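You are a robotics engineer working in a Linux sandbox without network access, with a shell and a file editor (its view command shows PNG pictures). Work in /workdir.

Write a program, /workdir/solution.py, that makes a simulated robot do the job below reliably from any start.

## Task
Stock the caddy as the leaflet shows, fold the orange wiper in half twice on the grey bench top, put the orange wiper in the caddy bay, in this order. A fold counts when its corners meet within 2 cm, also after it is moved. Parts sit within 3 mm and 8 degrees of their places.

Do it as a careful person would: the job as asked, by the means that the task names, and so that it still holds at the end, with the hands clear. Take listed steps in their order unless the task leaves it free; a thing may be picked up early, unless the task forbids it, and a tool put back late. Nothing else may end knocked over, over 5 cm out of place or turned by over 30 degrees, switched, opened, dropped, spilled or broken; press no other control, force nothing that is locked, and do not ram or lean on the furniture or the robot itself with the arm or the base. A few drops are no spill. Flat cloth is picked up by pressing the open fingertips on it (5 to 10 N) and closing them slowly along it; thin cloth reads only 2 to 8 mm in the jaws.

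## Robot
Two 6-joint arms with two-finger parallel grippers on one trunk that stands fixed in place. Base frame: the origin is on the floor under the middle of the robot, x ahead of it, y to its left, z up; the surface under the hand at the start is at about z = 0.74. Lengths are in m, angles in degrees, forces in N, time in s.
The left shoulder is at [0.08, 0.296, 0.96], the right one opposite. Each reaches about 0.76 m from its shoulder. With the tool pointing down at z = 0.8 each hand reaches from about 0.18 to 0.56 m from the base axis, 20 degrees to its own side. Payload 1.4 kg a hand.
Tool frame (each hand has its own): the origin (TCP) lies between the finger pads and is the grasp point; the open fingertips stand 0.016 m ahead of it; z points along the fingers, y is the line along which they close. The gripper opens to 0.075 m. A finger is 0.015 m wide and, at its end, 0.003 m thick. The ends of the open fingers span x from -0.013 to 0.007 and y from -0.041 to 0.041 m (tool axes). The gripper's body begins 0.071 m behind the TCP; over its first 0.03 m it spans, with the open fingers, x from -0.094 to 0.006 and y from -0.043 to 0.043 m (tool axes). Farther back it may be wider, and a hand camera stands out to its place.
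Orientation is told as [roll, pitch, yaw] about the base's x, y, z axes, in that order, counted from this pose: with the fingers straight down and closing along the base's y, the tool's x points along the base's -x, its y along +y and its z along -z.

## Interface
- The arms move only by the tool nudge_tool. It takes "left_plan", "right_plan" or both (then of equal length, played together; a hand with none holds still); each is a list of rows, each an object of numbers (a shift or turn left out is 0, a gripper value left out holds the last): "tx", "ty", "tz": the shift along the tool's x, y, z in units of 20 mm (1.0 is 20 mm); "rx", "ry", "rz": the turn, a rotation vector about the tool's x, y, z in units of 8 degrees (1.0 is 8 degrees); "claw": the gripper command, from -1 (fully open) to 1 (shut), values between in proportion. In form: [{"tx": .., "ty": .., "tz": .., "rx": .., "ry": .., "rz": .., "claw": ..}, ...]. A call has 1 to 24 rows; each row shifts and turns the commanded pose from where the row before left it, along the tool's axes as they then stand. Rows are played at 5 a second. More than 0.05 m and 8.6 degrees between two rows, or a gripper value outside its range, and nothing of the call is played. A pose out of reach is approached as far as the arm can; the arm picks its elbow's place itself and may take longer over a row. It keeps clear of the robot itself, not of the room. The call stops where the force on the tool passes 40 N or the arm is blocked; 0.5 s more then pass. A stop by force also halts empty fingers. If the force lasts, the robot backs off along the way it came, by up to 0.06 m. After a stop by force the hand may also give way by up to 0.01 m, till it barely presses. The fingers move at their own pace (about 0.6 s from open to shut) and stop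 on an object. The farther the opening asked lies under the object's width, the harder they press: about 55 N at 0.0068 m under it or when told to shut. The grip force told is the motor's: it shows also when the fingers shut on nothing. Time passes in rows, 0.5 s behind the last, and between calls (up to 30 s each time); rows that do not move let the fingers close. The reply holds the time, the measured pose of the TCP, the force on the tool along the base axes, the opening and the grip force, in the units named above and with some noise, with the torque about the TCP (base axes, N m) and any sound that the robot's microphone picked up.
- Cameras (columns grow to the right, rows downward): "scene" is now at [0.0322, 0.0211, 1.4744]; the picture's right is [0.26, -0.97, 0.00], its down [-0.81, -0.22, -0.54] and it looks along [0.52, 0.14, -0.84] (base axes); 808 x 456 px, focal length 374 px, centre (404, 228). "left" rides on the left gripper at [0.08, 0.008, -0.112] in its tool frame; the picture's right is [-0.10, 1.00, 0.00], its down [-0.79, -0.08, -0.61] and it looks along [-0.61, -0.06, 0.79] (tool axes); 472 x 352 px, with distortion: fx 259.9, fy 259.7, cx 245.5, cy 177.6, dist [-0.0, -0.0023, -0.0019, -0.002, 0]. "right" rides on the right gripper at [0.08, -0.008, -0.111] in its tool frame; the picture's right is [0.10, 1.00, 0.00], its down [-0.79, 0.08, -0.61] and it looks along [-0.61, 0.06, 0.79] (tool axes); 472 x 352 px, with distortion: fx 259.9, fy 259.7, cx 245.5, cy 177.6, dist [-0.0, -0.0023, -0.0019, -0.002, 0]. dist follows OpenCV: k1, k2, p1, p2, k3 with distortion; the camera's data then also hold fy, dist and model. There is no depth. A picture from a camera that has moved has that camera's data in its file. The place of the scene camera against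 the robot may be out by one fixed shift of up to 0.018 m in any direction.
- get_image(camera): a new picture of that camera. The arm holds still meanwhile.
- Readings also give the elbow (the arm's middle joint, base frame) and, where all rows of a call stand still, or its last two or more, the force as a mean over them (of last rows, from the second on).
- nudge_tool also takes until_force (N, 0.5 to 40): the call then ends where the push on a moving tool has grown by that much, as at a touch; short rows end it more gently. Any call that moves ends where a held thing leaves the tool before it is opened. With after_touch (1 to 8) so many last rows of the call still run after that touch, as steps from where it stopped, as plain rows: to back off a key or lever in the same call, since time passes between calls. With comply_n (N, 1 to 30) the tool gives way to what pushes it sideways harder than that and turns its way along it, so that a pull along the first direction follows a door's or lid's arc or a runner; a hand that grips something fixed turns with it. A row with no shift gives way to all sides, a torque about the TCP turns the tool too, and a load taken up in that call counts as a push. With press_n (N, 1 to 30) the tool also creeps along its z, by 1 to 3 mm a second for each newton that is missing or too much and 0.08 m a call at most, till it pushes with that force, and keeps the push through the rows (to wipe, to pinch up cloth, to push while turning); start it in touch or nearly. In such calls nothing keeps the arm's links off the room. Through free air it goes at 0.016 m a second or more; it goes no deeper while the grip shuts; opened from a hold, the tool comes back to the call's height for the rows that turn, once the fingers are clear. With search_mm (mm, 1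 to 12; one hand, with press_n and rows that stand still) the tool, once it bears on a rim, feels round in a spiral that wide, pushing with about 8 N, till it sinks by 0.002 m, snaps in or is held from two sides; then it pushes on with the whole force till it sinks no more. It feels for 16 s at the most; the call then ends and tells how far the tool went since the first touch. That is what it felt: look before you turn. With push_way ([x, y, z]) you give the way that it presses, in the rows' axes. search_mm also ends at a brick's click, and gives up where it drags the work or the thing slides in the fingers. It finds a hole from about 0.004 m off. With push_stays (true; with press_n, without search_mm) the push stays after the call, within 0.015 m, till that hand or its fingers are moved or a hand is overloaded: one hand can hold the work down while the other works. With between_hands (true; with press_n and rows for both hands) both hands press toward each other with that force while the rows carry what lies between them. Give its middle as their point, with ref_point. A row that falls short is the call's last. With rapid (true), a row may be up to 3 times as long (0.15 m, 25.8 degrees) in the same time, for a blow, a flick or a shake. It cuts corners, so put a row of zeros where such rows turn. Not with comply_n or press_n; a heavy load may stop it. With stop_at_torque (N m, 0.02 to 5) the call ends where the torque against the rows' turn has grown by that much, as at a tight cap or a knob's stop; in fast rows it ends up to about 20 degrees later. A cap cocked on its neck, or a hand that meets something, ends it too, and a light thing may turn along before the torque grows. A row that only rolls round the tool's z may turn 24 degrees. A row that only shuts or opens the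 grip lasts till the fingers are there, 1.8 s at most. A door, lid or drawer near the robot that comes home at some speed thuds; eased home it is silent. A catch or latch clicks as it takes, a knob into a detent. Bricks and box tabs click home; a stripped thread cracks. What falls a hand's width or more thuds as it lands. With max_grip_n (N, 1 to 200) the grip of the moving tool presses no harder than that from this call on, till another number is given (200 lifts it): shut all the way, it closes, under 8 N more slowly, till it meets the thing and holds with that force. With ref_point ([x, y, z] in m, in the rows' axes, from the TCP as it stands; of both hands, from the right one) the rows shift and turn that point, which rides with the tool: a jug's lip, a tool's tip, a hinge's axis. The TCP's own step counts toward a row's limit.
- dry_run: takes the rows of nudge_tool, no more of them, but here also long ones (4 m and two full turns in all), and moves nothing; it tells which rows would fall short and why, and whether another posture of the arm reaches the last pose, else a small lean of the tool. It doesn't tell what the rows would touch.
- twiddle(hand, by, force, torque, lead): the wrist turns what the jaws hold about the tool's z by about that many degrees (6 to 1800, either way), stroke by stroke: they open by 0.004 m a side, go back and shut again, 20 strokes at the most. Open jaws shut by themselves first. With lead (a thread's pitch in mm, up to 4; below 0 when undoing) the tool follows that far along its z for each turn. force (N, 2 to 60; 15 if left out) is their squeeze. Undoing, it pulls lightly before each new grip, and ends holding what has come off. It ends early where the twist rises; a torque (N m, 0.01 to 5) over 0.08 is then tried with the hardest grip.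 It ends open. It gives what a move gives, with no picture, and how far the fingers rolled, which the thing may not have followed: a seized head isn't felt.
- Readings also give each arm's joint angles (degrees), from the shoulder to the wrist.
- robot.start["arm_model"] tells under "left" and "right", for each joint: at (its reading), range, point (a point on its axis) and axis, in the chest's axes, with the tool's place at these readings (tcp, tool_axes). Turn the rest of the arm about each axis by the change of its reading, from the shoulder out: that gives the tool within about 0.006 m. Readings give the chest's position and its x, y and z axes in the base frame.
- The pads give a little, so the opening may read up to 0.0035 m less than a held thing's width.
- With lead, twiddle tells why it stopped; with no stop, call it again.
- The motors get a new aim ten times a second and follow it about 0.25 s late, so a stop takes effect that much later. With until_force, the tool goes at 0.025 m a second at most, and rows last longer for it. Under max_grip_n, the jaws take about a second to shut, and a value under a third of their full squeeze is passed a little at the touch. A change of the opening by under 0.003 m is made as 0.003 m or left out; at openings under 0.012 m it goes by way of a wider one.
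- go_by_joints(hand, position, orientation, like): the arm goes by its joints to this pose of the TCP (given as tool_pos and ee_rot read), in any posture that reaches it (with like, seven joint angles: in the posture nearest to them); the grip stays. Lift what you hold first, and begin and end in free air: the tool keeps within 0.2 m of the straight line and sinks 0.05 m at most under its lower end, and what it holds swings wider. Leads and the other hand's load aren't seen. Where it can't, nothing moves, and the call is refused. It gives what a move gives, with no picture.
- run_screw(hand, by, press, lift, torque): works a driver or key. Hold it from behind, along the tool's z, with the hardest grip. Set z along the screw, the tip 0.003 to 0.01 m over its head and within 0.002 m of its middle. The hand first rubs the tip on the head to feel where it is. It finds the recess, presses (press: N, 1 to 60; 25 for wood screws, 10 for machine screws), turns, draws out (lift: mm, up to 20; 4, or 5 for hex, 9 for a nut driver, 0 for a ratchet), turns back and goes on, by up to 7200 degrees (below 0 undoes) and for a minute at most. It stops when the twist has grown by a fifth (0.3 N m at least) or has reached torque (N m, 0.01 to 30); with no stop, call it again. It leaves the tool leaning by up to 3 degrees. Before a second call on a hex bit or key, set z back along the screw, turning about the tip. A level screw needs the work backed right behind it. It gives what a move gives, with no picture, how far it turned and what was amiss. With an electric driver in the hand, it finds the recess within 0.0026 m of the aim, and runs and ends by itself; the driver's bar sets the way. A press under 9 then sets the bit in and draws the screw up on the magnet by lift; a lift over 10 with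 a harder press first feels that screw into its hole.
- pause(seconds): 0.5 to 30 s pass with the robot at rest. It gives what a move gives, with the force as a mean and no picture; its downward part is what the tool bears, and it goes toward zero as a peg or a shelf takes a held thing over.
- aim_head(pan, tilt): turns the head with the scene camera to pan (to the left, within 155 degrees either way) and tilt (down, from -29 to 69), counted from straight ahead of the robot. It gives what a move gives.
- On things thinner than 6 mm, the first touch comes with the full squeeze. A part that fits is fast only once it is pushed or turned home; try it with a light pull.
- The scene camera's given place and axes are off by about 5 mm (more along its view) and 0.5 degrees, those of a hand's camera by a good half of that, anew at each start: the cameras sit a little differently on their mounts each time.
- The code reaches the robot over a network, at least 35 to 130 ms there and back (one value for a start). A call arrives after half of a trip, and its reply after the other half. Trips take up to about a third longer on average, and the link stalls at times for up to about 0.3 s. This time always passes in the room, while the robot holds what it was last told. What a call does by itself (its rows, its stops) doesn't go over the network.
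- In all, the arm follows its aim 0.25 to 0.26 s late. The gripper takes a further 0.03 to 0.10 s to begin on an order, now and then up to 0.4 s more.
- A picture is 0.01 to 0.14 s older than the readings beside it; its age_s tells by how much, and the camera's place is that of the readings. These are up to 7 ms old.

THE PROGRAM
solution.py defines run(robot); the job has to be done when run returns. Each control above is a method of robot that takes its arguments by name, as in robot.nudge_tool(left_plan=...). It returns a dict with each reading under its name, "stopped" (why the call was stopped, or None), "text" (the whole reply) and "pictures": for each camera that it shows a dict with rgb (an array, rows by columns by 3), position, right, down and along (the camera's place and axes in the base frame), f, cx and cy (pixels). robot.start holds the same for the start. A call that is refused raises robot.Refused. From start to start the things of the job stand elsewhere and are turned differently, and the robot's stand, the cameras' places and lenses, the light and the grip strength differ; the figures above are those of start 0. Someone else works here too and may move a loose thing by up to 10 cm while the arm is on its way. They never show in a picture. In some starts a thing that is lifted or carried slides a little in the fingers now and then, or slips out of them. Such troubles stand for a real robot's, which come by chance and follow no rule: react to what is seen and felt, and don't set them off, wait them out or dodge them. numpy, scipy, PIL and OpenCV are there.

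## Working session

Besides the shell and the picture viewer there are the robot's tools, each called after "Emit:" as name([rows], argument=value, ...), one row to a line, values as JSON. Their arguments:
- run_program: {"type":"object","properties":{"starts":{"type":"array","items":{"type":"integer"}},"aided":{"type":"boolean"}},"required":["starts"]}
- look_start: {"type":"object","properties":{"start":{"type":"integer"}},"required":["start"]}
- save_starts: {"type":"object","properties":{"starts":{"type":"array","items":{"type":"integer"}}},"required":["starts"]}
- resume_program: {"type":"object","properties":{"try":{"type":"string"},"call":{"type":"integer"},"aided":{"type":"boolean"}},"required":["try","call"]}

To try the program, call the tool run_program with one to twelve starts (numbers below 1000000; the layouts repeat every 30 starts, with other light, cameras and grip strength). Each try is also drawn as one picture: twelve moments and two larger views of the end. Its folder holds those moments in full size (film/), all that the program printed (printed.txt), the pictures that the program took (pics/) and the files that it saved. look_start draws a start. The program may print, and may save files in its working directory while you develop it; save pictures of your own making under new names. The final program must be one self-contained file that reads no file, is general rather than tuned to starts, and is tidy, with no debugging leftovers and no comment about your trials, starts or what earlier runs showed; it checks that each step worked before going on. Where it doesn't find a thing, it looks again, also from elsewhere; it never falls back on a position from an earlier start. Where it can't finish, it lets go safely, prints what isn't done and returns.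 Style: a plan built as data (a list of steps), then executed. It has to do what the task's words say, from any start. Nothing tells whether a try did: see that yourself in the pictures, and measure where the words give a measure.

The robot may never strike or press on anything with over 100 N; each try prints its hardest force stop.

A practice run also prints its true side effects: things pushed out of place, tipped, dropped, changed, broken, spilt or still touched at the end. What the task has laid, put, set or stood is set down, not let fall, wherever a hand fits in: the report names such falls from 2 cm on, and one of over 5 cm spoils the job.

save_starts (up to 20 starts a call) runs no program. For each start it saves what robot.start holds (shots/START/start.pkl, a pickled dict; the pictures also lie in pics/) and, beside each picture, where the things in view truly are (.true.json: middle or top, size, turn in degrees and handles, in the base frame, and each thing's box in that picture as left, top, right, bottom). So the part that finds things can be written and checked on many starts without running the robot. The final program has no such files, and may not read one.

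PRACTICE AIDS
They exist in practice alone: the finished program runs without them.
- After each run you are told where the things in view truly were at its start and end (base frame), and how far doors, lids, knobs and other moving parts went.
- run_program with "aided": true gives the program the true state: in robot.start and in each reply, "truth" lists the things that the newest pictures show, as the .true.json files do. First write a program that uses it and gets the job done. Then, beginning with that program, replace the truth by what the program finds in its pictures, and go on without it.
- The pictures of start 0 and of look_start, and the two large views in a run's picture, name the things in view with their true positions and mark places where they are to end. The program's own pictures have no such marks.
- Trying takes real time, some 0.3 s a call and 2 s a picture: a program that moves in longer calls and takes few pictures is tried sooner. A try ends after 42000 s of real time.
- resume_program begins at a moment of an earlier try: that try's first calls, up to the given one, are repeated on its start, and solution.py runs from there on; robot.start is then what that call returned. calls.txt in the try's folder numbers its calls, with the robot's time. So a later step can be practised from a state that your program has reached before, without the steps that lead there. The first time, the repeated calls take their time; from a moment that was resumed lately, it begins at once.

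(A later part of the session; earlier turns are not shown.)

```bash
cd /workdir/runs; for R in $(ls -d 170_* 169_* 168_*); do echo "== $R"; grep -E "PLIES|ST look|RESULT align|ST align" $R/log.txt | sed -E 's/^\[[0-9]+s (c[0-9]+) t[0-9.]+\] //; s/shift /s/g; s/toperr /t/g; s/lowerr /l/g; s/PLIES //; s/worst /w/' | awk '/^ST look/{sub(/^ST look/,"  =>"); print; next} /^ST align/{printf "%s ",$0; next} /^RESULT/{print $3; next} {printf "%s",$0}' | cut -c1-140; done | head -150
```

```text
== 168_start0
39 w70 l: s(-58,6) t(0,1) l(-2,-0) r: s(-67,9) t(7,1) l(-2,3)  => L (59,-10,2) R (61,-2,11)
43 w5 l: s(-2,-3) t(2,3) l(-2,-1) r: s(7,-3) t(0,1) l(-1,2)  => L (1,-4,7) R (-5,8,11)
ST align L (1,-4,7) R (-5,8,11) True
== 168_start1
52 w4 l: s(-0,1) t(2,4) l(0,2) r: s(4,4) t(-3,3) l(-14,-6)  => L (1,-6,7) R (-12,-8,2)
ST align L (1,-6,7) R (-12,-8,2) True
== 168_start10
28 w38 l: s(-5,15) t(8,-0) l(1,-2) r: s(-25,26) t(2,-1) l(2,0)  => L (1,-20,16) R (28,-20,0)
32 w7 l: s(1,-7) t(7,7) l(1,-5) r: s(4,-6) t(4,-0) l(2,0)  => L (-4,-9,22) R (-2,11,4)
ST align L (-4,-9,22) R (-2,11,4) True
120 w35 l: s(-31,-6) t(5,1) l(-0,-2) r: s(-25,-4) t(4,-5) l(1,-1)  => L (29,0,9) R (25,13,2)
124 w13 l: s(7,9) t(0,-2) l(-0,-2) r: s(-8,7) t(4,-1) l(1,-1)  => L (-5,-12,5) R (8,-2,7)
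128 w7 l: s(2,2) t(5,0) l(-0,-1) r: s(8,-5) t(4,-1) l(2,-1)  => L (-4,-6,9) R (-7,10,7)
ST align L (-4,-6,9) R (-7,10,7) True
== 168_start15
49 w41 l: s(-30,-23) t(4,-3) l(1,-3) r: s(6,-10) t(-2,-1) l(-2,-2)  => L (30,20,7) R (-2,14,0)
53 w13 l: s(-4,11) t(7,-3) l(0,-3) r: s(3,4) t(-9,-19) l(-1,-1)  => L (1,-14,15) R (8,19,2)
57 w5 l: s(4,-4) t(8,-2) l(0,-4) r: s(1,4) t(-9,-21) l(-3,-1)  => L (-8,-1,16) R (8,21,2)
ST align L (-8,-1,16) R (8,21,2) True
107 w31 l: s(-26,-11) t(4,-4) l(0,-4) r: s(-3,-17) t(-9,2) l(0,-1)  => L (26,8,7) R (14,19,1)
111 w9 l: s(6,9) t(6,-3) l(3,-3) r: s(9,-4) t(-14,-6) l(1,-0)  => L (-6,-12,10) R (8,15,2)
ST align L (-6,-12,10) R (8,15,2) True
== 168_start2
30 w48 l: s(-24,-40) t(4,1) l(-13,-22) r: s(-25,7) t(3,-3) l(3,-2)  => L (10,15,-15) R (28,-1,-1)
34 w48 l: s(33,38) t(0,-1) l(14,16) r: s(-1,-7) t(1,-1) l(3,-1)  => L (-16,-25,-11) R (5,13,4)
False
ST align L (-16,-25,-11) R (5,13,4) 37 w49 l: s(32,39) t(-0,-3) l(13,14) r: s(-2,-6) t(3,-3) l(3,-2)  => L (-16,-25,-11) R (5,13,4)
False
80 w59 l: s(-33,-47) t(10,2) l(-12,-27) r: s(-27,5) t(1,-1) l(1,1)  => L (14,15,-6) R (30,2,-4)
84 w34 l: s(25,26) t(-2,-1) l(2,1) r: s(5,-2) t(-4,-4) l(2,-1)  => L (-18,-27,-6) R (4,11,1)
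False
ST align L (-18,-27,-6) R (4,11,1) 87 w35 l: s(25,27) t(-3,-2) l(2,1) r: s(4,-4) t(-4,-3) l(1,-1)  => L (-18,-27,-6) R (4,11,1)
False
== 168_start22
47 w59 l: s(-55,-14) t(2,0) l(-9,-8) r: s(-48,-3) t(-1,4) l(3,1)  => L (46,3,4) R (55,5,2)
51 w22 l: s(-17,8) t(7,2) l(-7,-5) r: s(-5,15) t(-0,-9) l(-1,8)  => L (6,-19,17) R (8,7,6)
55 w18 l: s(15,4) t(2,-3) l(-11,2) r: s(8,-17) t(-11,-1) l(5,-1)  => L (-25,-2,21) R (11,22,5)
59 w8 l: s(11,2) t(1,-4) l(-2,6) r: s(2,4) t(-8,-11) l(3,-1)  => L (-11,4,21) R (12,10,2)
ST align L (-11,4,21) R (12,10,2) True
== 168_start25
== 168_start3
44 w50 l: s(-46,5) t(5,2) l(-1,-1) r: s(-26,10) t(-1,-3) l(-3,-0)  => L (44,-11,4) R (27,-2,4)
48 w13 l: s(15,4) t(-1,-1) l(-1,-0) r: s(5,7) t(-1,-4) l(0,3)  => L (-12,-6,1) R (0,5,3)
52 w8 l: s(6,-8) t(-0,-1) l(-0,-2) r: s(4,-6) t(-1,-1) l(-1,-1)  => L (-3,3,2) R (-1,10,2)
ST align L (-3,3,2) R (-1,10,2) True
107 w34 l: s(6,18) t(1,5) l(0,-0) r: s(-23,22) t(1,-0) l(3,-2)  => L (-3,-26,13) R (28,-19,-7)
111 w12 l: s(-9,2) t(5,2) l(-2,-2) r: s(-0,-8) t(2,-3) l(6,-4)  => L (5,-9,15) R (7,13,-2)
115 w13 l: s(-9,-5) t(8,3) l(-2,-1) r: s(10,0) t(0,-5) l(8,-3)  => L (3,-2,16) R (1,7,1)
ST align L (3,-2,16) R (1,7,1) True
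== 168_start5
== 168_start6
36 w32 l: s(-14,4) t(2,1) l(3,-1) r: s(-27,12) t(2,0) l(0,1)  => L (18,-9,-3) R (28,-6,3)
40 w6 l: s(-3,-0) t(4,2) l(4,-0) r: s(8,-4) t(1,2) l(1,2)  => L (6,-5,2) R (-5,9,7)
ST align L (6,-5,2) R (-5,9,7) True
97 w36 l: s(-24,-24) t(4,1) l(-5,-6) r: s(-27,-8) t(1,-0) l(-0,3)  => L (18,14,-13) R (29,16,-2)
101 w19 l: s(15,15) t(4,-2) l(19,11) r: s(4,6) t(-2,-2) l(1,3)  => L (3,-5,0) R (2,4,2)
105 w33 l: s(-23,-20) t(6,3) l(-5,-7) r: s(-1,-11) t(1,-1) l(0,1)  => L (15,8,1) R (4,18,1)
109 w32 l: s(31,14) t(6,0) l(21,12) r: s(10,1) t(1,0) l(14,-6)  => L (-13,-5,-3) R (5,-2,-2)
False
ST align L (-13,-5,-3) R (5,-2,-2) 112 w30 l: s(30,12) t(7,2) l(21,12) r: s(11,1) t(0,-1) l(14,-7)  => L (-13,-5,-3) R (5,-2,-2)
116 w27 l: s(-23,-7) t(7,4) l(-3,-5) r: s(-8,6) t(4,-1) l(-0,2)  => L (16,-5,-5) R (6,1,3)
120 w12 l: s(14,6) t(4,1) l(8,4) r: s(-5,6) t(1,-1) l(-1,2)  => L (-7,-5,-4) R (6,2,1)
ST align L (-7,-5,-4) R (6,2,1) True
== 168_start8
== 168_start9
141 w30 l: s(-24,-12) t(-0,-2) l(-1,-3) r: s(-2,3) t(4,-10) l(3,-3)  => L (27,8,0) R (4,8,-3)
145 w26 l: s(3,-3) t(-3,2) l(-2,-3) r: s(-1,-26) t(5,-4) l(4,-2)  => L (1,-5,2) R (4,32,1)
149 w8 l: s(5,5) t(-2,1) l(-1,-1) r: s(-4,-4) t(-10,8) l(2,-2)  => L (-1,-10,2) R (19,0,-2)
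ST align L (-1,-10,2) R (19,0,-2) True
== 169_start0
== 170_start0
30 w45 l: s(-31,4) t(2,2) l(-2,0) r: s(-38,-17) t(-28,-1) l(1,2)  => L (30,-9,7) R (70,25,-8)
34 w20 l: s(7,20) t(1,1) l(-0,1) r: s(-5,-6) t(-23,4) l(-1,2)  => L (-5,-23,4) R (31,9,-3)
38 w48 l: s(26,42) t(-1,1) l(-3,-0) r: s(5,-2) t(-33,-4) l(-0,2)  => L (-25,-46,-1) R (31,12,1)
False
ST align L (7,14,0) R (4,31,-4) 43 w38 l: s(3,-33) t(-2,-0) l(5,-16) r: s(-14,34) t(-7,-10) l(-20,50)  => L (7,14,0) R (4,31,-4)
47 w63 l: s(-6,17) t(1,1) l(0,1) r: s(33,-55) t(-3,2) l(-0,1)  => L (8,-20,4) R (-27,59,-8)
51 w56 l: s(40,43) t(-0,3) l(0,1) r: s(-18,15) t(-5,-10) l(-1,2)  => L (-36,-47,0) R (25,2,-3)
55 w13 l: s(-9,-5) t(2,1) l(-1,-0) r: s(6,-5) t(-13,-11) l(1,2)  => L (8,1,7) R (12,23,-4)
ST align L (7,2,4) R (11,23,-3) True
129 w38 l: s(-19,-7) t(1,2) l(-2,-2) r: s(-35,-1) t(-3,1) l(-1,2)  => L (19,0,1) R (41,7,2)
133 w32 l: s(8,32) t(-4,-2) l(0,1) r: s(3,9) t(-15,-16) l(-1,6)  => L (-1,-32,-1) R (14,17,2)
137 w25 l: s(8,3) t(5,2) l(1,2) r: s(10,-24) t(-16,2) l(-1,2)  => L (-9,-6,6) R (8,29,2)
141 w39 l: s(7,7) t(0,3) l(1,2) r: s(-7,-38) t(-8,-16) l(-2,2)  => L (-3,-11,4) R (16,61,2)
False
== 170_start1
30 w48 l: s(-32,-34) t(-2,1) l(2,2) r: s(21,-19) t(-2,1) l(9,-4)  => L (39,32,-11) R (-8,19,-13)
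34 w23 l: s(-19,-7) t(-13,-8) l(3,2) r: s(0,-9) t(-1,-0) l(2,-0)  => L (37,14,-10) R (5,14,-7)
38 w17 l: s(8,17) t(5,0) l(3,2) r: s(-9,-1) t(-4,2) l(-1,3)  => L (-7,-18,8) R (14,7,-4)
42 w15 l: s(-9,-9) t(4,4) l(1,0) r: s(-3,2) t(-1,0) l(-2,-3)  => L (8,2,6) R (4,0,0)
ST align L (8,5,3) R (4,2,1) True
== 170_start10
31 w28 l: s(-18,-19) t(-1,-2) l(3,-5) r: s(-15,-4) t(5,-3) l(3,-2)  => L (24,14,-9) R (15,10,2)
35 w9 l: s(-0,8) t(5,0) l(4,0) r: s(5,-1) t(3,-5) l(4,-2)  => L (3,-11,-2) R (-1,9,5)
ST align L (3,-10,-1) R (-1,9,4) True
104 w33 l: s(-29,-6) t(9,0) l(-2,-2) r: s(-26,7) t(4,-2) l(2,-2)  => L (22,0,7) R (27,-1,5)
108 w14 l: s(12,11) t(2,-1) l(2,-1) r: s(-1,3) t(2,-5) l(3,-2)  => L (-10,-14,-2) R (5,5,6)
112 w3 l: s(4,-2) t(1,1) l(2,-0) r: s(5,2) t(1,-6) l(4,-1)  => L (0,-3,1) R (1,8,8)
ST align L (1,-2,1) R (0,9,8) True
== 170_start15
46 w64 l: s(-27,16) t(3,-2) l(2,-3) r: s(-52,33) t(1,-2) l(-6,9)  => L (29,-20,2) R (49,-17,-9)
50 w43 l: s(-3,11) t(6,-2) l(3,-3) r: s(17,-41) t(-5,9) l(5,-2)  => L (3,-14,9) R (-4,35,5)
54 w46 l: s(3,1) t(6,-3) l(4,-4) r: s(19,-44) t(-1,-14) l(8,-3)  => L (-2,-5,12) R (-7,59,3)
58 w51 l: s(13,32) t(3,-4) l(1,-2) r: s(-20,45) t(2,-1) l(-6,11)  => L (-12,-33,7) R (15,-29,-7)
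False
ST align L (-12,-33,7) R (15,-29,-7) 61 w49 l: s(14,31) t(3,-4) l(2,-2) r: s(-19,44) t(0,0) l(-7,10)  => L (-12,-33,7) R (15,-29,-7)
65 w74 l: s(0,2) t(6,-1) l(2,-3) r: s(-21,-70) t(-4,-1) l(-21,-79)  => L (-1,-8,12) R (7,-4,3)
69 w75 l: s(-44,-58) t(100,118) l(-35,-60) r: s(-44,6) t(31,23) l(-2,-92)  => L (-88,-124,-28) R (14,-116,8)
73 w70 l: s(-33,-60) t(88,120) l(-36,-61) r: s(-22,-34) t(34,22) l(4,-93)  => L (-88,-124,-28) R (-5,-77,-37)
False
121 w7 l: s(10,3) t(-1,-3) l(0,-2) r: s(-1,5) t(1,-1) l(-1,-0)  => L (-6,-5,0) R (2,1,12)
ST align L (-8,-5,0) R (2,1,5) True
== 170_start2
44 w36 l: s(-31,2) t(7,2) l(0,-0) r: s(-32,8) t(3,-2) l(-1,-1)  => L (28,-7,13) R (31,-2,11)
48 w5 l: s(4,-2) t(2,1) l(2,-0) r: s(2,4) t(6,-9) l(-1,-1)  => L (-1,-2,15) R (-5,8,11)
ST align L (-1,-2,15) R (-5,8,10) True
128 w34 l: s(-23,5) t(1,-0) l(-2,-1) r: s(-30,11) t(3,-1) l(0,-1)  => L (23,-8,5) R (30,-6,9)
132 w7 l: s(4,-3) t(-3,2) l(-1,-1) r: s(5,-7) t(3,-1) l(1,-1)  => L (1,-3,2) R (-4,12,13)
ST align L (1,-3,2) R (-5,13,11) True
== 170_start22
104 w24 l: s(2,-4) t(5,0) l(-19,17) r: s(-20,6) t(1,-6) l(4,-1)  => L (-23,17,8) R (27,3,2)
108 w10 l: s(9,-2) t(2,-1) l(-17,14) r: s(3,-10) t(-6,-9) l(3,-2)  => L (-25,13,4) R (10,22,8)
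ST align L (-24,14,5) R (9,22,8) True
== 170_start25
36 w22 l: s(-17,-8) t(3,-2) l(3,-2) r: s(7,-14) t(-3,2) l(1,1)  => L (20,5,7) R (0,18,1)
40 w19 l: s(5,8) t(-0,3) l(3,0) r: s(10,-17) t(3,1) l(2,1)  => L (1,-13,12) R (-9,22,5)
44 w7 l: s(-2,4) t(1,-0) l(5,0) r: s(-4,-2) t(5,-2) l(1,2)  => L (9,-7,10) R (3,11,6)
ST align L (8,-5,10) R (2,10,4) True
98 w30 l: s(-22,-5) t(7,1) l(1,-11) r: s(-26,6) t(3,-1) l(0,-1)  => L (19,-10,-3) R (26,0,3)
102 w12 l: s(-3,10) t(3,1) l(6,0) r: s(6,-10) t(3,0) l(1,0)  => L (9,-14,7) R (-5,15,3)
106 w6 l: s(-2,4) t(2,2) l(6,0) r: s(-1,-3) t(4,-2) l(2,0)  => L (9,-9,10) R (2,10,6)
ST align L (10,-7,12) R (1,10,4) True
== 170_start3
38 w39 l: s(-14,10) t(4,1) l(-0,0) r: s(-31,18) t(-0,-1) l(-1,-0)  => L (13,-14,8) R (34,-12,1)
42 w8 l: s(7,-5) t(3,0) l(2,-1) r: s(11,-0) t(-0,-1) l(-0,-2)  => L (-5,1,8) R (-7,4,-2)
ST align L (-5,1,8) R (-9,5,-2) True
95 w48 l: s(-20,22) t(-10,-2) l(-1,0) r: s(-44,10) t(3,-1) l(0,-0)  => L (32,-22,8) R (44,-4,3)
99 w22 l: s(-13,9) t(3,2) l(-1,-2) r: s(17,-17) t(1,-2) l(1,-1)  => L (11,-15,6) R (-14,22,0)
103 w7 l: s(8,5) t(-4,3) l(-2,-1) r: s(0,-3) t(-0,-3) l(2,-1)  => L (-3,-11,17) R (5,10,3)
ST align L (-3,-11,17) R (4,9,0) False
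== 170_start5
36 w52 l: s(-24,9) t(-0,0) l(-3,-1) r: s(-46,16) t(2,-2) l(-0,-1)  => L (24,-13,5) R (47,-11,5)
40 w46 l: s(4,-1) t(-1,-0) l(-3,-1) r: s(7,-46) t(0,42) l(-1,-1)  => L (-3,-3,5) R (-4,9,4)
False
ST align L (-19,-42,1) R (18,-30,0) 45 w44 l: s(21,40) t(-1,-1) l(-1,-1) r: s(-15,35) t(-2,-1) l(-2,-1)  => L (-19,-42,1) R (18,-30,0)
49 w21 l: s(5,21) t(-4,-26) l(20,34) r: s(7,-6) t(-0,-1) l(22,-49)  => L (22,36,0) R (19,-36,0)
53 w29 l: s(9,28) t(-9,-32) l(28,48) r: s(3,-15) t(0,-1) l(24,-69)  => (30,49,0) (-6,-240,5) (-30,-192,0) all 291
57 w78 l: s(18,37) t(-21,-51) l(41,65) r: s(35,71) t(-10,-128) l(28,-69)  => (46,76,2) (-28,-200,9) (-34,-193,0) all 286
False
```

```bash
cd /workdir/dev; cat zoom.py full.py; cd ../runs; grep -E "wiper closed|\] closed|PLIES|touch|chosen" 170_start15/log.txt | awk '/PLIES 46/{f=1} f{print} /PLIES 58/{exit}' | sed -E 's/^\[[0-9]+s (c[0-9]+) t[0-9.]+\] /\1 /; s/array//g; s/(True|False) 0.*//' | cut -c1-190
```

```text
"""zoom.py cols RUN:n,n : hand pictures cropped round the true corners"""
import sys,glob
from lib import *
ims=[]
for a in sys.argv[2:]:
    R,ns=a.split(':'); fs=sorted(glob.glob(f'../runs/{R}/v*.pkl'))
    for n in ns.split(','):
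        v=load_view(fs[int(n)]); c=v.project(np.array(v.truth['orange wiper']['own_corners'])); m=c.mean(0); S=2.6
        im=cv2.resize(cv2.getRectSubPix(v.rgb,(144,120),tuple(map(float,m)))[::-1,::-1],None,fx=S,fy=S,interpolation=cv2.INTER_CUBIC); im=np.clip(im*1.25,0,255).astype(np.uint8)[...,::-1].copy()
        for k,p in enumerate((m-c+[72,60])*S): cv2.circle(im,tuple(int(x) for x in p),2,[(255,0,0),(0,255,0),(255,255,0),(255,0,255)][k],-1)
        cv2.putText(im,f'{R}:{n}',(2,14),0,0.5,(0,255,0)); ims.append(im)
n=int(sys.argv[1]); ims+=[ims[0]*0]*(-len(ims)%n)
cv2.imwrite('../view/v.png',np.vstack([np.hstack(ims[k:k+n]) for k in range(0,len(ims),n)]))
import sys,glob,pickle,numpy as np,cv2
from lib import *
# full.py cols scale RUN:n,n : whole pictures upright with true corners
cols=int(sys.argv[1]); S=float(sys.argv[2]); ims=[]
for a in sys.argv[3:]:
    R,ns=a.split(':'); fs=sorted(glob.glob(f'../runs/{R}v*.pkl' if R.endswith('/') else f'../runs/{R}/v*.pkl'))
    for n in ns.split(','):
        if int(n)>=len(fs): continue
        n=max(min(int(n),len(fs)-1),-len(fs)); v=load_view(fs[int(n)]); im=v.rgb; w=v.truth.get('orange wiper'); c=v.project(np.array(w['own_corners'])) if w else []
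        if v.cam=='scene':
            m=v.project(np.array(w['centre'])).astype(int); im=cv2.resize(cv2.getRectSubPix(im,(236,176),tuple(map(float,m))),(472,352),interpolation=cv2.INTER_CUBIC); c=(c-m+[118,88])*2
        else: im=im[::-1,::-1]; c=np.array([471,351])-c if w else []
        im=cv2.resize(np.ascontiguousarray(im),None,fx=S,fy=S,interpolation=cv2.INTER_CUBIC); im=np.clip(im*1.2,0,255).astype(np.uint8)[...,::-1].copy(); cv2.putText(im,fs[int(n)].split('/')[-1][:-4],(2,14),0,0.5,(0,255,0))
        for k,p in enumerate(c): cv2.circle(im,tuple(int(x*S) for x in p),2,[(255,0,0),(0,255,0),(255,255,0),(255,0,255)][k],-1)
        ims.append(im)
while len(ims)%cols: ims.append(ims[0]*0)
cv2.imwrite('../view/v.png',np.vstack([np.hstack(ims[i:i+cols]) for i in range(0,len(ims),cols)]))
c174 PLIES 46 worst 64 l: shift (-27,16) toperr (3,-2) lowerr (2,-3) r: shift (-52,33) toperr (1,-2) lowerr (-6,9)
c179 touch {'left': (([-1. ,  0.9,  1.1]), ([-1.5,  1.3,  6.9])), 'right': (([-0.5,  0.1, -0.8]), ([ 0.9,  0. , 10.1]))}
c184 wiper closed [[0.282, -0.085, 0.743], [0.28, -0.377, 0.755], [0.342, -0.375, 0.757], [0.316, -0.127, 0.761]] 0.54 0.781 sides [0.057 0.292 0.062 0.249]
c184 closed [0.002, 0.002]
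c189 touch {'left': (([-0.7,  1.5,  2.1]), ([0.2, 0.8, 6.7])), 'right': (([-0.1,  0.5, -0.7]), ([-0.4, -0.4,  9.4]))}
c194 PLIES 50 worst 43 l: shift (-3,11) toperr (6,-2) lowerr (3,-3) r: shift (17,-41) toperr (-5,9) lowerr (5,-2)
c199 touch {'left': (([-0.1,  0.5,  1.5]), ([-1.2,  1. ,  8.6])), 'right': (([ 1.1,  0.9, -0.9]), ([ 1.7, -0.6,  9.9]))}
c204 wiper closed [[0.282, -0.085, 0.743], [0.279, -0.377, 0.755], [0.279, -0.269, 0.788], [0.294, -0.121, 0.761]] 0.47 0.788 sides [0.042 0.292 0.113 0.151]
c204 closed [0.0022, 0.0018]
c208 touch {'left': (([-0.1, -1. ,  2.2]), ([-0.7, -0.4,  5.9])), 'right': (([ 1.7, -0.1, -0.4]), ([ 0. , -1. ,  8.2]))}
c213 PLIES 54 worst 46 l: shift (3,1) toperr (6,-3) lowerr (4,-4) r: shift (19,-44) toperr (-1,-14) lowerr (8,-3)
c216 touch {'left': (([-0. ,  1.3,  1.9]), ([-1.3,  1. ,  5.3])), 'right': (([-1.6,  0.4, -0.3]), ([0. , 0.2, 4.7]))}
c225 wiper closed [[0.281, -0.084, 0.743], [0.278, -0.374, 0.755], [0.258, -0.324, 0.76], [0.293, -0.107, 0.756]] 0.48 0.763 sides [0.029 0.29  0.054 0.22 ]
c225 closed [0.0022, 0.0022]
c230 touch {'left': (([  0.7, -10.7,   1.7]), ([-0.1, -4.8,  3.2])), 'right': (([-5.7,  2.8, -0.6]), ([0.4, 6.2, 4.4]))}
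c235 PLIES 58 worst 51 l: shift (13,32) toperr (3,-4) lowerr (1,-2) r: shift (-20,45) toperr (2,-1) lowerr (-6,11)
```

```bash
cd /workdir/dev; python3 full.py 4 0.7 170_start15:47,49,51,53,55,57,59 170_start0:34,36,38,134,138,140,142 170_start5:41,43
```

```text
(no output)
```

View /workdir/view/v.png

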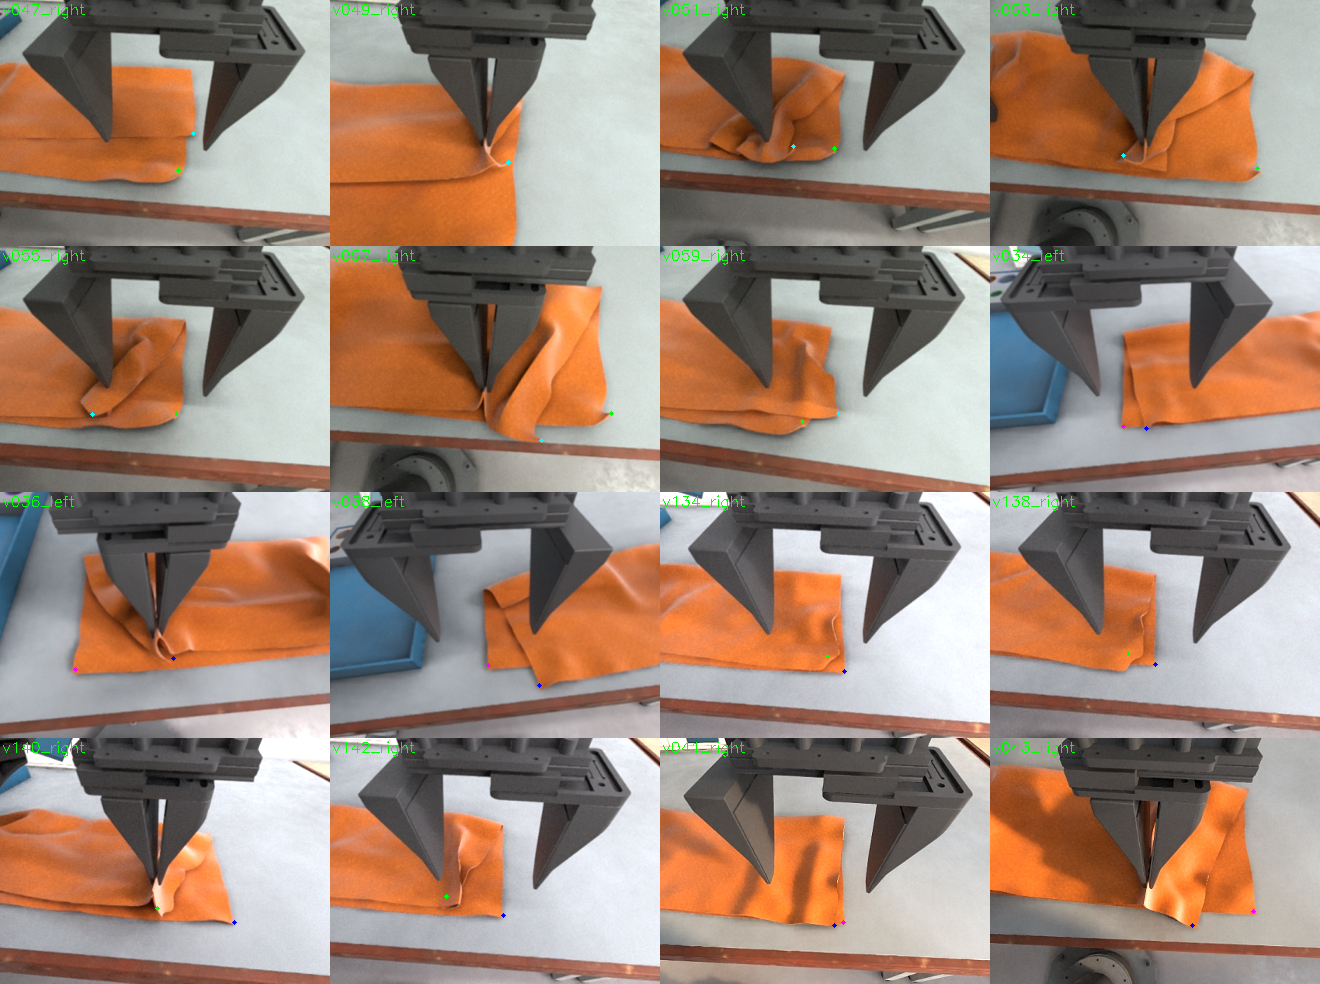

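```bash
cd /workdir/dev; cat > a2.py <<'EOF'
import glob,pickle,sys,os
from lib import *
def items(lo=140):
    out=[]
    for f in sorted(glob.glob('../runs/*/s*_plies.pkl'),key=lambda f:(int(f.split('/')[2].split('_')[0]),f)):
        R=f.split('/')[2]
        if int(R.split('_')[0])<lo: continue
        d=pickle.load(open(f,'rb'))
        if 'views' not in d or len(d['views'])!=2: continue
        hem=Hem(d['hem'])
        for h,n in d['views'].items():
            vf=glob.glob(f'../runs/{R}/v{n:03d}_{h}.pkl')
            if vf: out.append(dict(R=R,n=n,h=h,vf=vf[0],corner=d['hem'][h],ways=np.array([hem.inward,SIDE[h]*hem.along]),top=d['top'][h],low=d['lower'][h]))
    return out
if __name__=='__main__':
    it=items(); print(len(it), sorted({i['R'] for i in it}))
    for i in it:
        v=load_view(i['vf'])
        try: i['t'],i['tip']=ply_corners(v,i['corner'],i['ways'])
        except Trouble: i['t']=i['tip']=i['corner']+1
        # where the true corners appear at the chart's height
        app=lambda p:v.pose[:3,3]+(p-v.pose[:3,3])*(i['corner'][2]-v.pose[2,3])/(p[2]-v.pose[2,3])
        i['atop'],i['alow']=app(i['top']),app(i['low'])
        i['err']=(i['t']-i['top'])@i['ways'].T
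    pickle.dump(it,open('plies.pkl','wb'))
    e=np.array([np.linalg.norm(i['err']) for i in it]); print(np.percentile(e,[50,75,90]))
    for h in SIDE: print(h,np.mean([np.linalg.norm(i['err'])>0.012 for i in it if i['h']==h]))
EOF
python3 a2.py; cat src/20_view.py | sed -n 1,105p
```

```text
420 ['143_start0', '143_start1', '143_start10', '143_start2', '143_start22', '143_start5', '143_start6', '144_start0', '145_start0', '147_start0', '147_start1', '147_start10', '147_start15', '147_start2', '147_start22', '147_start25', '147_start3', '147_start4', '147_start5', '147_start6', '147_start7', '168_start0', '168_start1', '168_start10', '168_start15', '168_start2', '168_start22', '168_start3', '168_start6', '168_start9', '170_start0', '170_start1', '170_start10', '170_start15', '170_start2', '170_start22', '170_start25', '170_start3', '170_start5', '170_start6', '170_start8', '170_start9']
[0.0037 0.0068 0.0227]
left 0.11428571428571428
right 0.19523809523809524
# ---------------------------------------------------------------- pictures


class View:
    """A picture without lens distortion, and the pose of its camera."""

    def __init__(self, picture):
        self.focal = np.array([picture["f"], picture.get("fy", picture["f"])])
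        self.centre = np.array([picture["cx"], picture["cy"]])
        self.rgb = picture["rgb"].astype(np.float32)
        if "dist" in picture:
            matrix = np.r_[np.c_[np.diag(self.focal), self.centre], [UP]]
            maps = cv2.initUndistortRectifyMap(matrix, np.asarray(picture["dist"], float), None, matrix,
                                               self.rgb.shape[1::-1], cv2.CV_32FC1)
            self.rgb = cv2.remap(self.rgb, *maps, cv2.INTER_LINEAR, borderMode=cv2.BORDER_REPLICATE)
        axes = np.stack([picture["right"], picture["down"], picture["along"]], 1)
        self.given = self.pose = pose_of(picture["position"], Rotation.from_matrix(axes).as_matrix())
        self.read = self.slack = self.tool = self.opening = None
        self.arms_in_view = []

    @property
    def eye(self):
        return self.pose[:3, 3]

    @cached_property
    def smooth(self):
        return blurred(self.rgb, 0.7)

    def project(self, points, pose=None):
        pose = self.pose if pose is None else pose
        local = (np.asarray(points) - pose[:3, 3]) @ pose[:3, :3]
        return local[..., :2] / np.maximum(local[..., 2:], 1e-3) * self.focal + self.centre

    def rays(self, pixels):
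        flat = (np.asarray(pixels, float) - self.centre) / self.focal
        return unit(np.concatenate([flat, np.ones_like(flat[..., :1])], -1) @ self.pose[:3, :3].T)

    def on_plane(self, pixels, z):
        rays = self.rays(pixels)
        return self.eye + rays * (z - self.eye[2]) / np.minimum(rays[..., 2:], -1e-3)

    def inside(self, pixels, border=2):
        return ((pixels >= border) & (pixels < np.array(self.rgb.shape[1::-1]) - 1 - border)).all(-1)

    def sample(self, pixels, image=None):
        image = self.rgb if image is None else image
        places = pixels.reshape(-1, pixels.shape[-2], 2).astype(np.float32)
        values = cv2.remap(image, places, None, cv2.INTER_LINEAR, borderMode=cv2.BORDER_REPLICATE)
        return values.reshape(pixels.shape[:-1] + image.shape[2:])


class Chart:
    """A level grid of cells; rows run along the base's x, columns along its y."""

    def __init__(self, low, high, cell):
        self.low, self.cell = np.array(low[:2], float), cell
        self.shape = tuple(np.ceil((np.array(high[:2]) - self.low) / cell).astype(int) + 1)

    def points(self, z):
        places = self.place(np.moveaxis(np.indices(self.shape), 0, -1))
        return np.concatenate([places, np.full(self.shape + (1,), z)], -1)

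    def place(self, cells):
        return self.low + np.asarray(cells) * self.cell

    def cells(self, points):
        return (np.asarray(points)[..., :2] - self.low) / self.cell

    def read(self, values, points, outside=0.0):
        cells = np.moveaxis(self.cells(points), -1, 0)
        return ndimage.map_coordinates(values.astype(float), cells, order=1, cval=outside)


def blurred(image, sigma):
    return cv2.GaussianBlur(image.astype(np.float32), (0, 0), sigma)


def tint(rgb):
    """Colour without brightness."""
    logs = np.log(np.asarray(rgb, np.float32) + 20)
    return logs - logs.mean(-1, keepdims=True)


def largest_patch(mask, within=True):
    """The patch of a mask that has most cells within another."""
    labels = ndimage.label(mask)[0]
    counts = np.bincount(labels[mask & within], minlength=1)
    return mask & (labels == counts.argmax())


def peaks(scores, places):
    """Where each row of scores is highest, between the evenly spaced places; how high; if inside."""
    best = np.clip(scores.argmax(1), 1, len(places) - 2)
    before, top, after = (scores[np.arange(len(best)), best + k] for k in (-1, 0, 1))
    share = np.clip((before - after) / np.minimum(2 * (before - 2 * top + after), -1e-6), -1, 1)
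    return places[best] + share * (places[1] - places[0]), top, (top >= before) & (top >= after)


def image_normals(view, points, tangents, pose=None):
    """Pixels of points on a curve and the curve's unit normals in the picture."""
    pixels = view.project(points, pose)
    along = view.project(points + 1e-4 * tangents, pose) - pixels
    return pixels, unit(np.stack([along[..., 1], -along[..., 0]], -1))
```

```bash
cd /workdir/dev; cat > a3.py <<'EOF'
import pickle,sys
from lib import *
it=pickle.load(open('plies.pkl','rb'))
def tile(i,S=2.0):
    v=load_view(i['vf']); ch=Chart((-0.025,-0.025),(0.06,0.06),0.00075/S); pl=i['corner']+ch.points(0)[...,:2]@i['ways']
    im=np.clip(v.sample(v.project(pl))*1.2,0,255).astype(np.uint8)[...,::-1].copy()
    def dot(p,c,r=3): cv2.circle(im,tuple(int(x) for x in ch.cells((p-i['corner'])@i['ways'].T)[::-1]),r,c,-1 if r<4 else 1)
    dot(i['atop'],(255,0,0)); dot(i['alow'],(0,255,0)); dot(i['t'],(255,255,255),5); dot(i['tip'],(0,0,0),7)
    im=im[::-1].copy(); cv2.putText(im,f"{i['R'].replace('start','')}:{i['n']}{i['h'][0]} {fmt((i['top']-i['low'])@np.r_[i['ways'],[UP]].T)}",(2,12),0,0.42,(0,255,255)); return im
def sheet(sel,n=6,S=2.0):
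    ims=[tile(i,S) for i in sel]; ims+=[ims[0]*0]*(-len(ims)%n)
    cv2.imwrite('../view/v.png',np.vstack([np.hstack(ims[k:k+n]) for k in range(0,len(ims),n)]))
if __name__=='__main__':
    off=lambda i:np.linalg.norm((i['top']-i['low'])[:2])
    seem=[i for i in it if np.linalg.norm(i['t']-i['tip'])<0.016]
    bad=[i for i in seem if off(i)>0.016 and off(i)<0.05]; print(len(seem),len(bad))
    sheet(bad[:36])
EOF
python3 a3.py
```

```text
194 29
```

View /workdir/view/v.png

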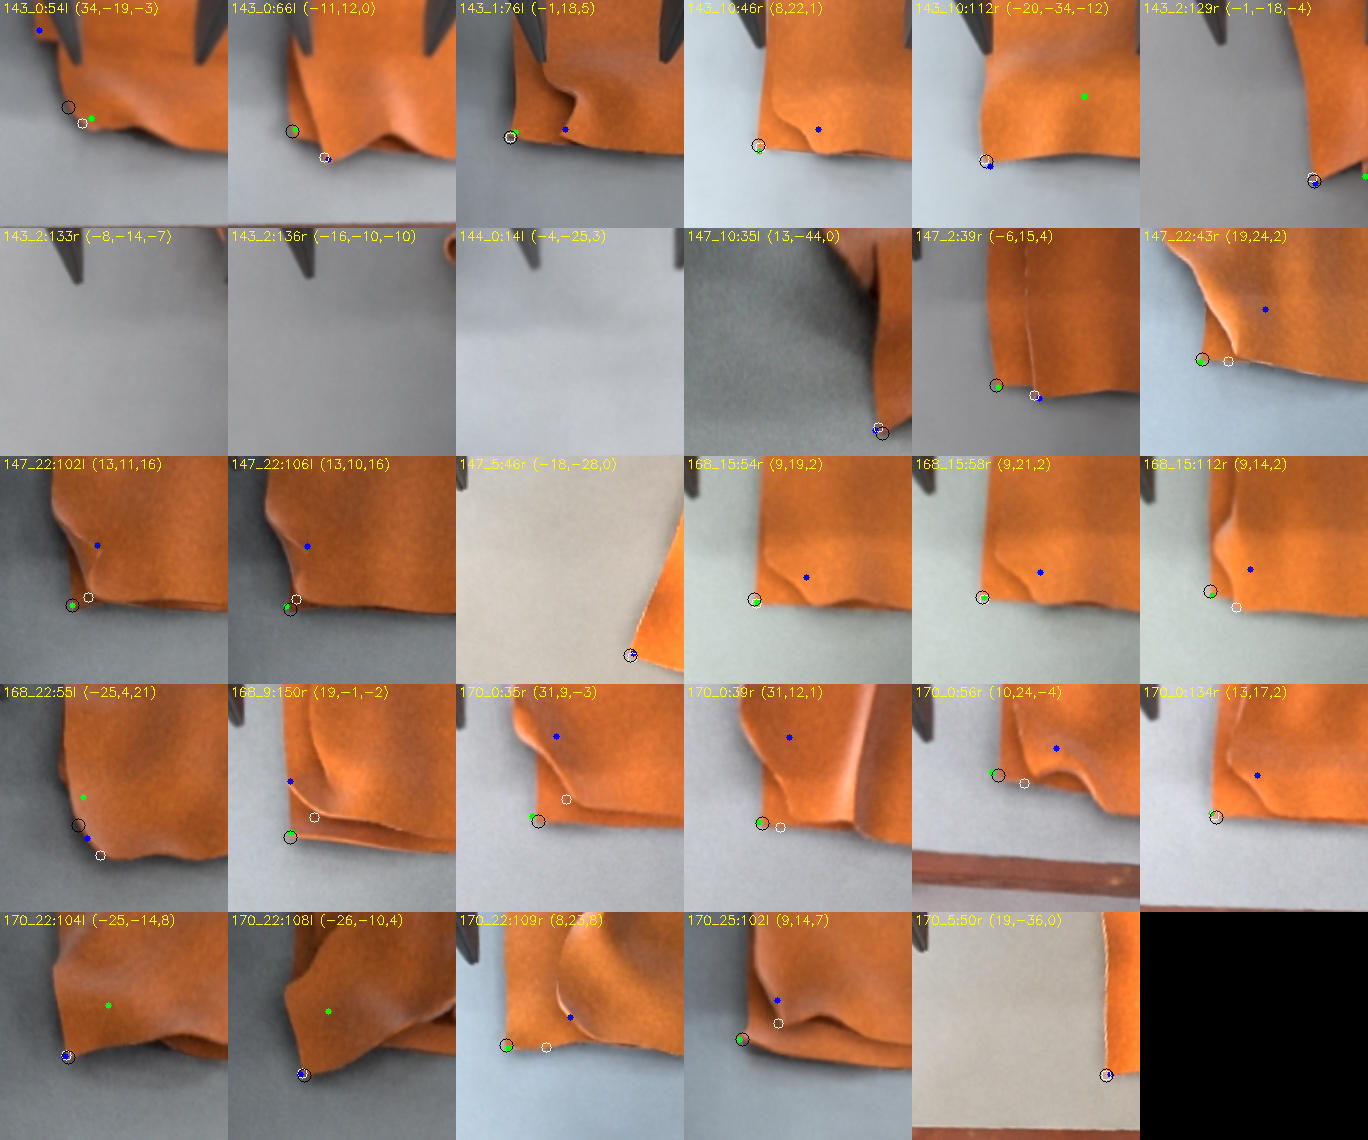

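```bash
cd /workdir/runs; for R in $(ls -d 170_* 169_*); do grep -E "ST align|ST fold2|APART|RESULT (fold2|stow)|ST down|ST stow" $R/log.txt | sed -E 's/^\[[0-9]+s (c[0-9]+) t[0-9.]+\] //' | awk -v R=$R '/^ST align/{a=$0} /^ST fold2/{b=$0} /^APART/{c=$0} /^RESULT fold2/{print R,a,"|",b,"|",c,$3}' | sed -E 's/ST (align|fold2) //g; s/APART [0-9]+ //; s/ true.*all [0-9]+//; s/_start/_/'; done
```

```text
169_0  | (6,5,0) (5,-3,2) (-3,-7,1) all 15 | tip (12,13) low False toperr (-4,0) True
170_0 L (7,2,4) R (11,23,-3) | (-18,-15,0) (-5,-7,12) (-21,-20,5) all 29 | tip (26,23) low (29,16) toperr (-11,3) False
170_1 L (8,5,3) R (4,2,1) | (1,-2,2) (2,8,3) (4,-4,6) all 13 | tip (-3,11) low (-1,2) toperr (2,2) True
170_10 L (3,-10,-1) R (-1,9,4) | (3,-6,2) (-15,-8,4) (-8,-4,5) all 18 | tip (-9,-5) low (11,13) toperr (3,-1) True
170_10 L (1,-2,1) R (0,9,8) | (-5,-3,1) (-6,9,-1) (8,-2,6) all 19 | tip (-20,9) low (-8,2) toperr (3,-1) True
170_15 L (-8,-5,0) R (2,1,5) | (-9,-3,0) (-21,2,4) (-16,-20,12) all 28 | tip (-6,22) low (12,21) toperr (3,-3) True
170_2 L (-1,-2,15) R (-5,8,10) | (-4,0,4) (-11,7,8) (8,-13,30) all 35 | tip (-13,19) low (-4,12) toperr (-3,2) True
170_2 L (1,-3,2) R (-5,13,11) | L (4,0,2) R (11,241,3) | tip (-3,-0) low False toperr (1,-1) False
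170_22 L (-24,14,5) R (9,22,8) | (-17,21,0) (-11,-3,5) (-18,23,4) all 29 | tip (-3,-2) low (-1,-5) toperr (1,-1) True
170_25 L (8,-5,10) R (2,10,4) | (3,-6,10) (19,11,6) (16,-16,14) all 28 | tip (-24,-13) low (-19,-11) toperr (9,28) True
170_25 L (10,-7,12) R (1,10,4) | (8,3,9) (-6,-6,9) (-6,-12,13) all 21 | tip (2,8) low (13,9) toperr (3,3) True
170_3 L (-5,1,8) R (-9,5,-2) | (-4,1,6) (-2,-7,12) (3,-15,11) all 19 | tip (-4,6) low (1,4) toperr (-2,10) True
170_8 L (-2,-2,-13) R (68,6,12) | (3,-4,-14) (63,-45,-10) (1,-7,-9) all 78 | tip (-2,-0) low (-3,-0) toperr (5,8) True
170_9 L (1,-2,2) R (-1,7,1) | (1,-2,2) (-7,-11,8) (-5,-18,9) all 21 | tip (4,15) low (4,14) toperr (-0,2) True
170_9 L (0,2,5) R (4,7,6) | (3,5,3) (1,-1,5) (-2,-11,10) all 18 | tip (3,5) low (-0,1) toperr (2,10) True
```

```bash
cd /workdir/runs; grep -l -E "tidy|tidied" */log.txt | sort -n | tr '\n' ' '; cd ../dev; grep -l "tidy" *.py | tr '\n' ' '; for f in e1 e2 e3 e4 e5 e6 e7 e8 e9 e11; do echo "--- $f $(date -r $f.py +%H:%M)"; head -c 420 $f.py; done
```

```text
145_start0/log.txt 147_start0/log.txt 147_start1/log.txt 147_start10/log.txt 147_start15/log.txt 147_start2/log.txt 147_start25/log.txt 147_start4/log.txt 147_start6/log.txt 147_start7/log.txt e1.py loop.py --- e1 21:38
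def stack(tag):
    c=W(tag); dbg('STACK',tag,' '.join(f'({1e3*p[0]:.0f},{1e3*p[1]:.0f},{1e3*p[2]:.0f})' for p in (c[_D.ids]-c[_D.ids[0]])[1:]),'all',round(1e3*cdist(c,c).max())); return c[_D.ids]
def tidy(rig,room,z,rounds=2):
    for k in range(rounds+1):
        o=Outline(rig.look('scene')); hem=Hem.near(o); c=stack('tidy'); idle=rig.arms['right'].balls
        hover_over(rig,room,choose_holds(room,corner_pleats(h--- e2 01:39
def run(robot):
    what,ids=ARGS
    rig,caddy=dev_setup(robot,False); rig.look('scene'); room=dev_room(caddy,rig.arms)
    o=survey(rig,'start'); _D.ids=ids; ST("start")
    for f,k in what:
        f(rig,room,o,**k)
        park(rig,room,['left' if f is regrip else 'right']); o=survey(rig,'x'); ST(f'{f.__name__} {k} -> {_D.n-1}')
--- e3 01:50
def run(robot):
    first,last,ids=ARGS
    rig,caddy=dev_setup(robot,False); rig.look('scene'); room=dev_room(caddy,rig.arms); _D.ids=ids; _D.tag='start'
    room.lowest={'left':W('_')[ids[0]]+caddy[:3,3]-at_height(_D.truth['care caddy']['centre'],caddy[2,3])} if 'care caddy' in _D.truth else {}
    dbg('DONE',execute([replace(s,tries=1) for s in make_plan()[-5:][first:last]],rig,room))
--- e4 02:02
def run(robot):
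    global MOST_ROLL
    variants,ids=ARGS
    rig,caddy=dev_setup(robot,False); _D.ids=ids; _D.tag='x'; rig.look('scene'); room=dev_room(caddy,rig.arms)
    o=look_over(rig,room); edge=side_edge(o,'left'); hand='left'
    for depth,rise,weight,MOST_ROLL,back in variants:
        GATHERS[4]=(depth,rise,weight)
        pinch = gather(edge.corners["left"] + 0.018 * edge.along, edge.inward, edge.along, 4--- e5 02:24
def pat(rig,room,o,a,b,opening=0.0,weight=4.0,stroke=0.0):
    edge=side_edge(o,'left'); z=room.floor(o.middle)+0.006; p=at_height(edge.corners['left']+a*edge.along+b*edge.inward,z)
    holds=choose_holds(room,{'left':[Pinch(p,edge.inward,max(opening,0.001),facing=edge.along)]},rig.arms['right'].balls); h=holds['left']
    hover_over(rig,room,holds,0.04); rig.look('left')
    m=touch_down(rig,{'left':h.pose()},{'left--- e6 02:30
def stow2(rig,room,o,gap,stages,opening=0.035,depth=0.05,slip=None):
    GATHERS[4]=(depth,)+GATHERS[4][1:]
    edge = side_edge(o, "left"); axes, gap = take_edge(rig, room, "left", edge, gap, 4); ST('closed')
    corner = at_height(carry(room.caddy, BAY_MIDDLE + [-HALF_SIDE / 2, HALF_SIDE / 2, 0]), BAY_Z)
    place = Hem.running(corner, heading_of(room.caddy[:3, 0]), HALF_SIDE, mirrored=True)
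    turn = heading_of(p--- e7 02:39
def astride(rig,room,o,depth=0.028,lean=-20,opening=0.04,drift=0.008,weight=4.5,end=0.0,way=None,bay=True,down=0.008):
    edge=side_edge(o,'left'); ahead=unit(edge.along+edge.inward); across=np.cross(UP,ahead)
    pinch=Pinch(at_height(edge.corners['left']+(depth-0.008)*ahead,BENCH_Z),across,min(2*depth+0.016,0.074),drift*ahead,ahead,weight=weight)
    holds=choose_holds(room,{'left':[pinch]},rig.arms['right'].balls--- e8 03:29
def pat(rig,room,o,a,b,opening=0.0,weight=4.0,stroke=0.0):
    edge=side_edge(o,'left'); z=room.floor(o.middle)+0.006; p=at_height(edge.corners['left']+a*edge.along+b*edge.inward,z)
    holds=choose_holds(room,{'left':[Pinch(p,edge.inward,max(opening,0.001),facing=edge.along)]},rig.arms['right'].balls); h=holds['left']
    hover_over(rig,room,holds,0.04); rig.look('left')
    m=touch_down(rig,{'left':h.pose()},{'left--- e9 03:37
def run(robot):
    depth,shift,opening,ids=ARGS
    global slip_off
    GATHERS[2]=(depth,)+GATHERS[2][1:]; FLIPPING[:]=[([(a+shift*(1 if a<0.1 else 0.3),b) for a,b in st],an) for st,an in FLIPPING]
    so=slip_off; slip_off=lambda rig,hand,o:so(rig,hand,opening)
    rig,caddy=dev_setup(robot,False); rig.look('scene'); room=dev_room(caddy,rig.arms); _D.ids=ids; _D.tag='start'
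    dbg('DONE',execute([replace(s,tries=--- e11 07:24
def astride(rig,room,o,depth=0.028,lean=-20,opening=0.05,drift=0.008,weight=4.5,end=0.0,way=None,down=0.008,press=0,endlean=0):
    edge=side_edge(Outline(o.view,z=room.floor(o.middle)+0.002),'left'); ahead=unit(edge.along+edge.inward); across=np.cross(UP,ahead)
    pinch=Pinch(at_height(edge.corners['left']+(depth-0.008)*ahead,room.floor(o.middle)),across,min(2*depth+0.016,0.074),drift*ahead,ahead,weight=weight)
   
```

```bash
cd /workdir/dev; cat e1.py | head -30; cd ../runs; for R in 145_start0 147_start{0,1,10,15,2,25,4,6,7}; do echo "== $R"; grep -E "STACK|TROUBLE tidy" $R/log.txt | sed -E 's/^\[[0-9]+s (c[0-9]+) t[0-9.]+\] (STACK )?//' | cut -c1-90 | head -14; done
```

```text
def stack(tag):
    c=W(tag); dbg('STACK',tag,' '.join(f'({1e3*p[0]:.0f},{1e3*p[1]:.0f},{1e3*p[2]:.0f})' for p in (c[_D.ids]-c[_D.ids[0]])[1:]),'all',round(1e3*cdist(c,c).max())); return c[_D.ids]
def tidy(rig,room,z,rounds=2):
    for k in range(rounds+1):
        o=Outline(rig.look('scene')); hem=Hem.near(o); c=stack('tidy'); idle=rig.arms['right'].balls
        hover_over(rig,room,choose_holds(room,corner_pleats(hem,{'left':at_height(c[:3].mean(0),z)}),idle),0.045); v=rig.look('left'); dbg('PEEK',v.n); dbg_save('stack',view=v.n,c=c)
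        shift=at_height(c[:3].mean(0)-c[3],0)
        if k==rounds or np.linalg.norm(shift)<0.006: break
        move_corners(rig,room,choose_holds(room,corner_pleats(hem,{'left':at_height(c[3],z)}),idle),{'left':shift}); park(rig,room,['left'])
    park(rig,room)
def run(robot):
    global END_GAP,SHORT
    rig,caddy=dev_setup(robot,False); rig.look('scene'); room=dev_room(caddy,rig.arms)
    what,END_GAP,SHORT=ARGS
    o=survey(rig,'start'); c=W('start'); r=np.argsort(-c[:,1]); L=sorted(r[:2],key=lambda k:c[k,0]); R=sorted(r[2:],key=lambda k:-c[k,0]); _D.ids=L+R; _D.tops=[L[1],R[0]]; dbg("IDS",_D.ids)
    if 'a' in what: align_plies(rig,room,o); park(rig,room); o=survey(rig,'align'); dbg('RESULT align',lies_halved(room,o))
    if 'f' in what:
        fold_second(rig,room,o); park(rig,room); o=survey(rig,'fold2'); dbg('RESULT fold2',lies_quartered(room,o))
        tidy(rig,room,WIPER_Z+0.002,2*('t' in what)); o=survey(rig,'tidy')
    if 's' in what:
        stow_wiper(rig,room,o); park(rig,room); o=survey(rig,'stow'); dbg('RESULT stow',lies_in_bay(room,o)); tidy(rig,room,BAY_Z+0.004,0)
== 145_start0
tidy (4,5,0) (0,-4,6) (-8,-26,6) all 34
tidy (4,6,0) (-2,-6,3) (1,-4,5) all 14
tidy (-25,5,6) (-32,-4,6) (-39,-13,7) all 42
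== 147_start0
TROUBLE tidy the wiper's corners do not meet
== 147_start1
== 147_start10
TROUBLE tidy the wiper's corners do not meet
== 147_start15
== 147_start2
TROUBLE tidy the hands cannot take the wiper where it lies
== 147_start25
TROUBLE tidy the wiper's corners do not meet
== 147_start4
== 147_start6
TROUBLE tidy the wiper's corners do not meet
== 147_start7
TROUBLE tidy the wiper's corners do not meet
```

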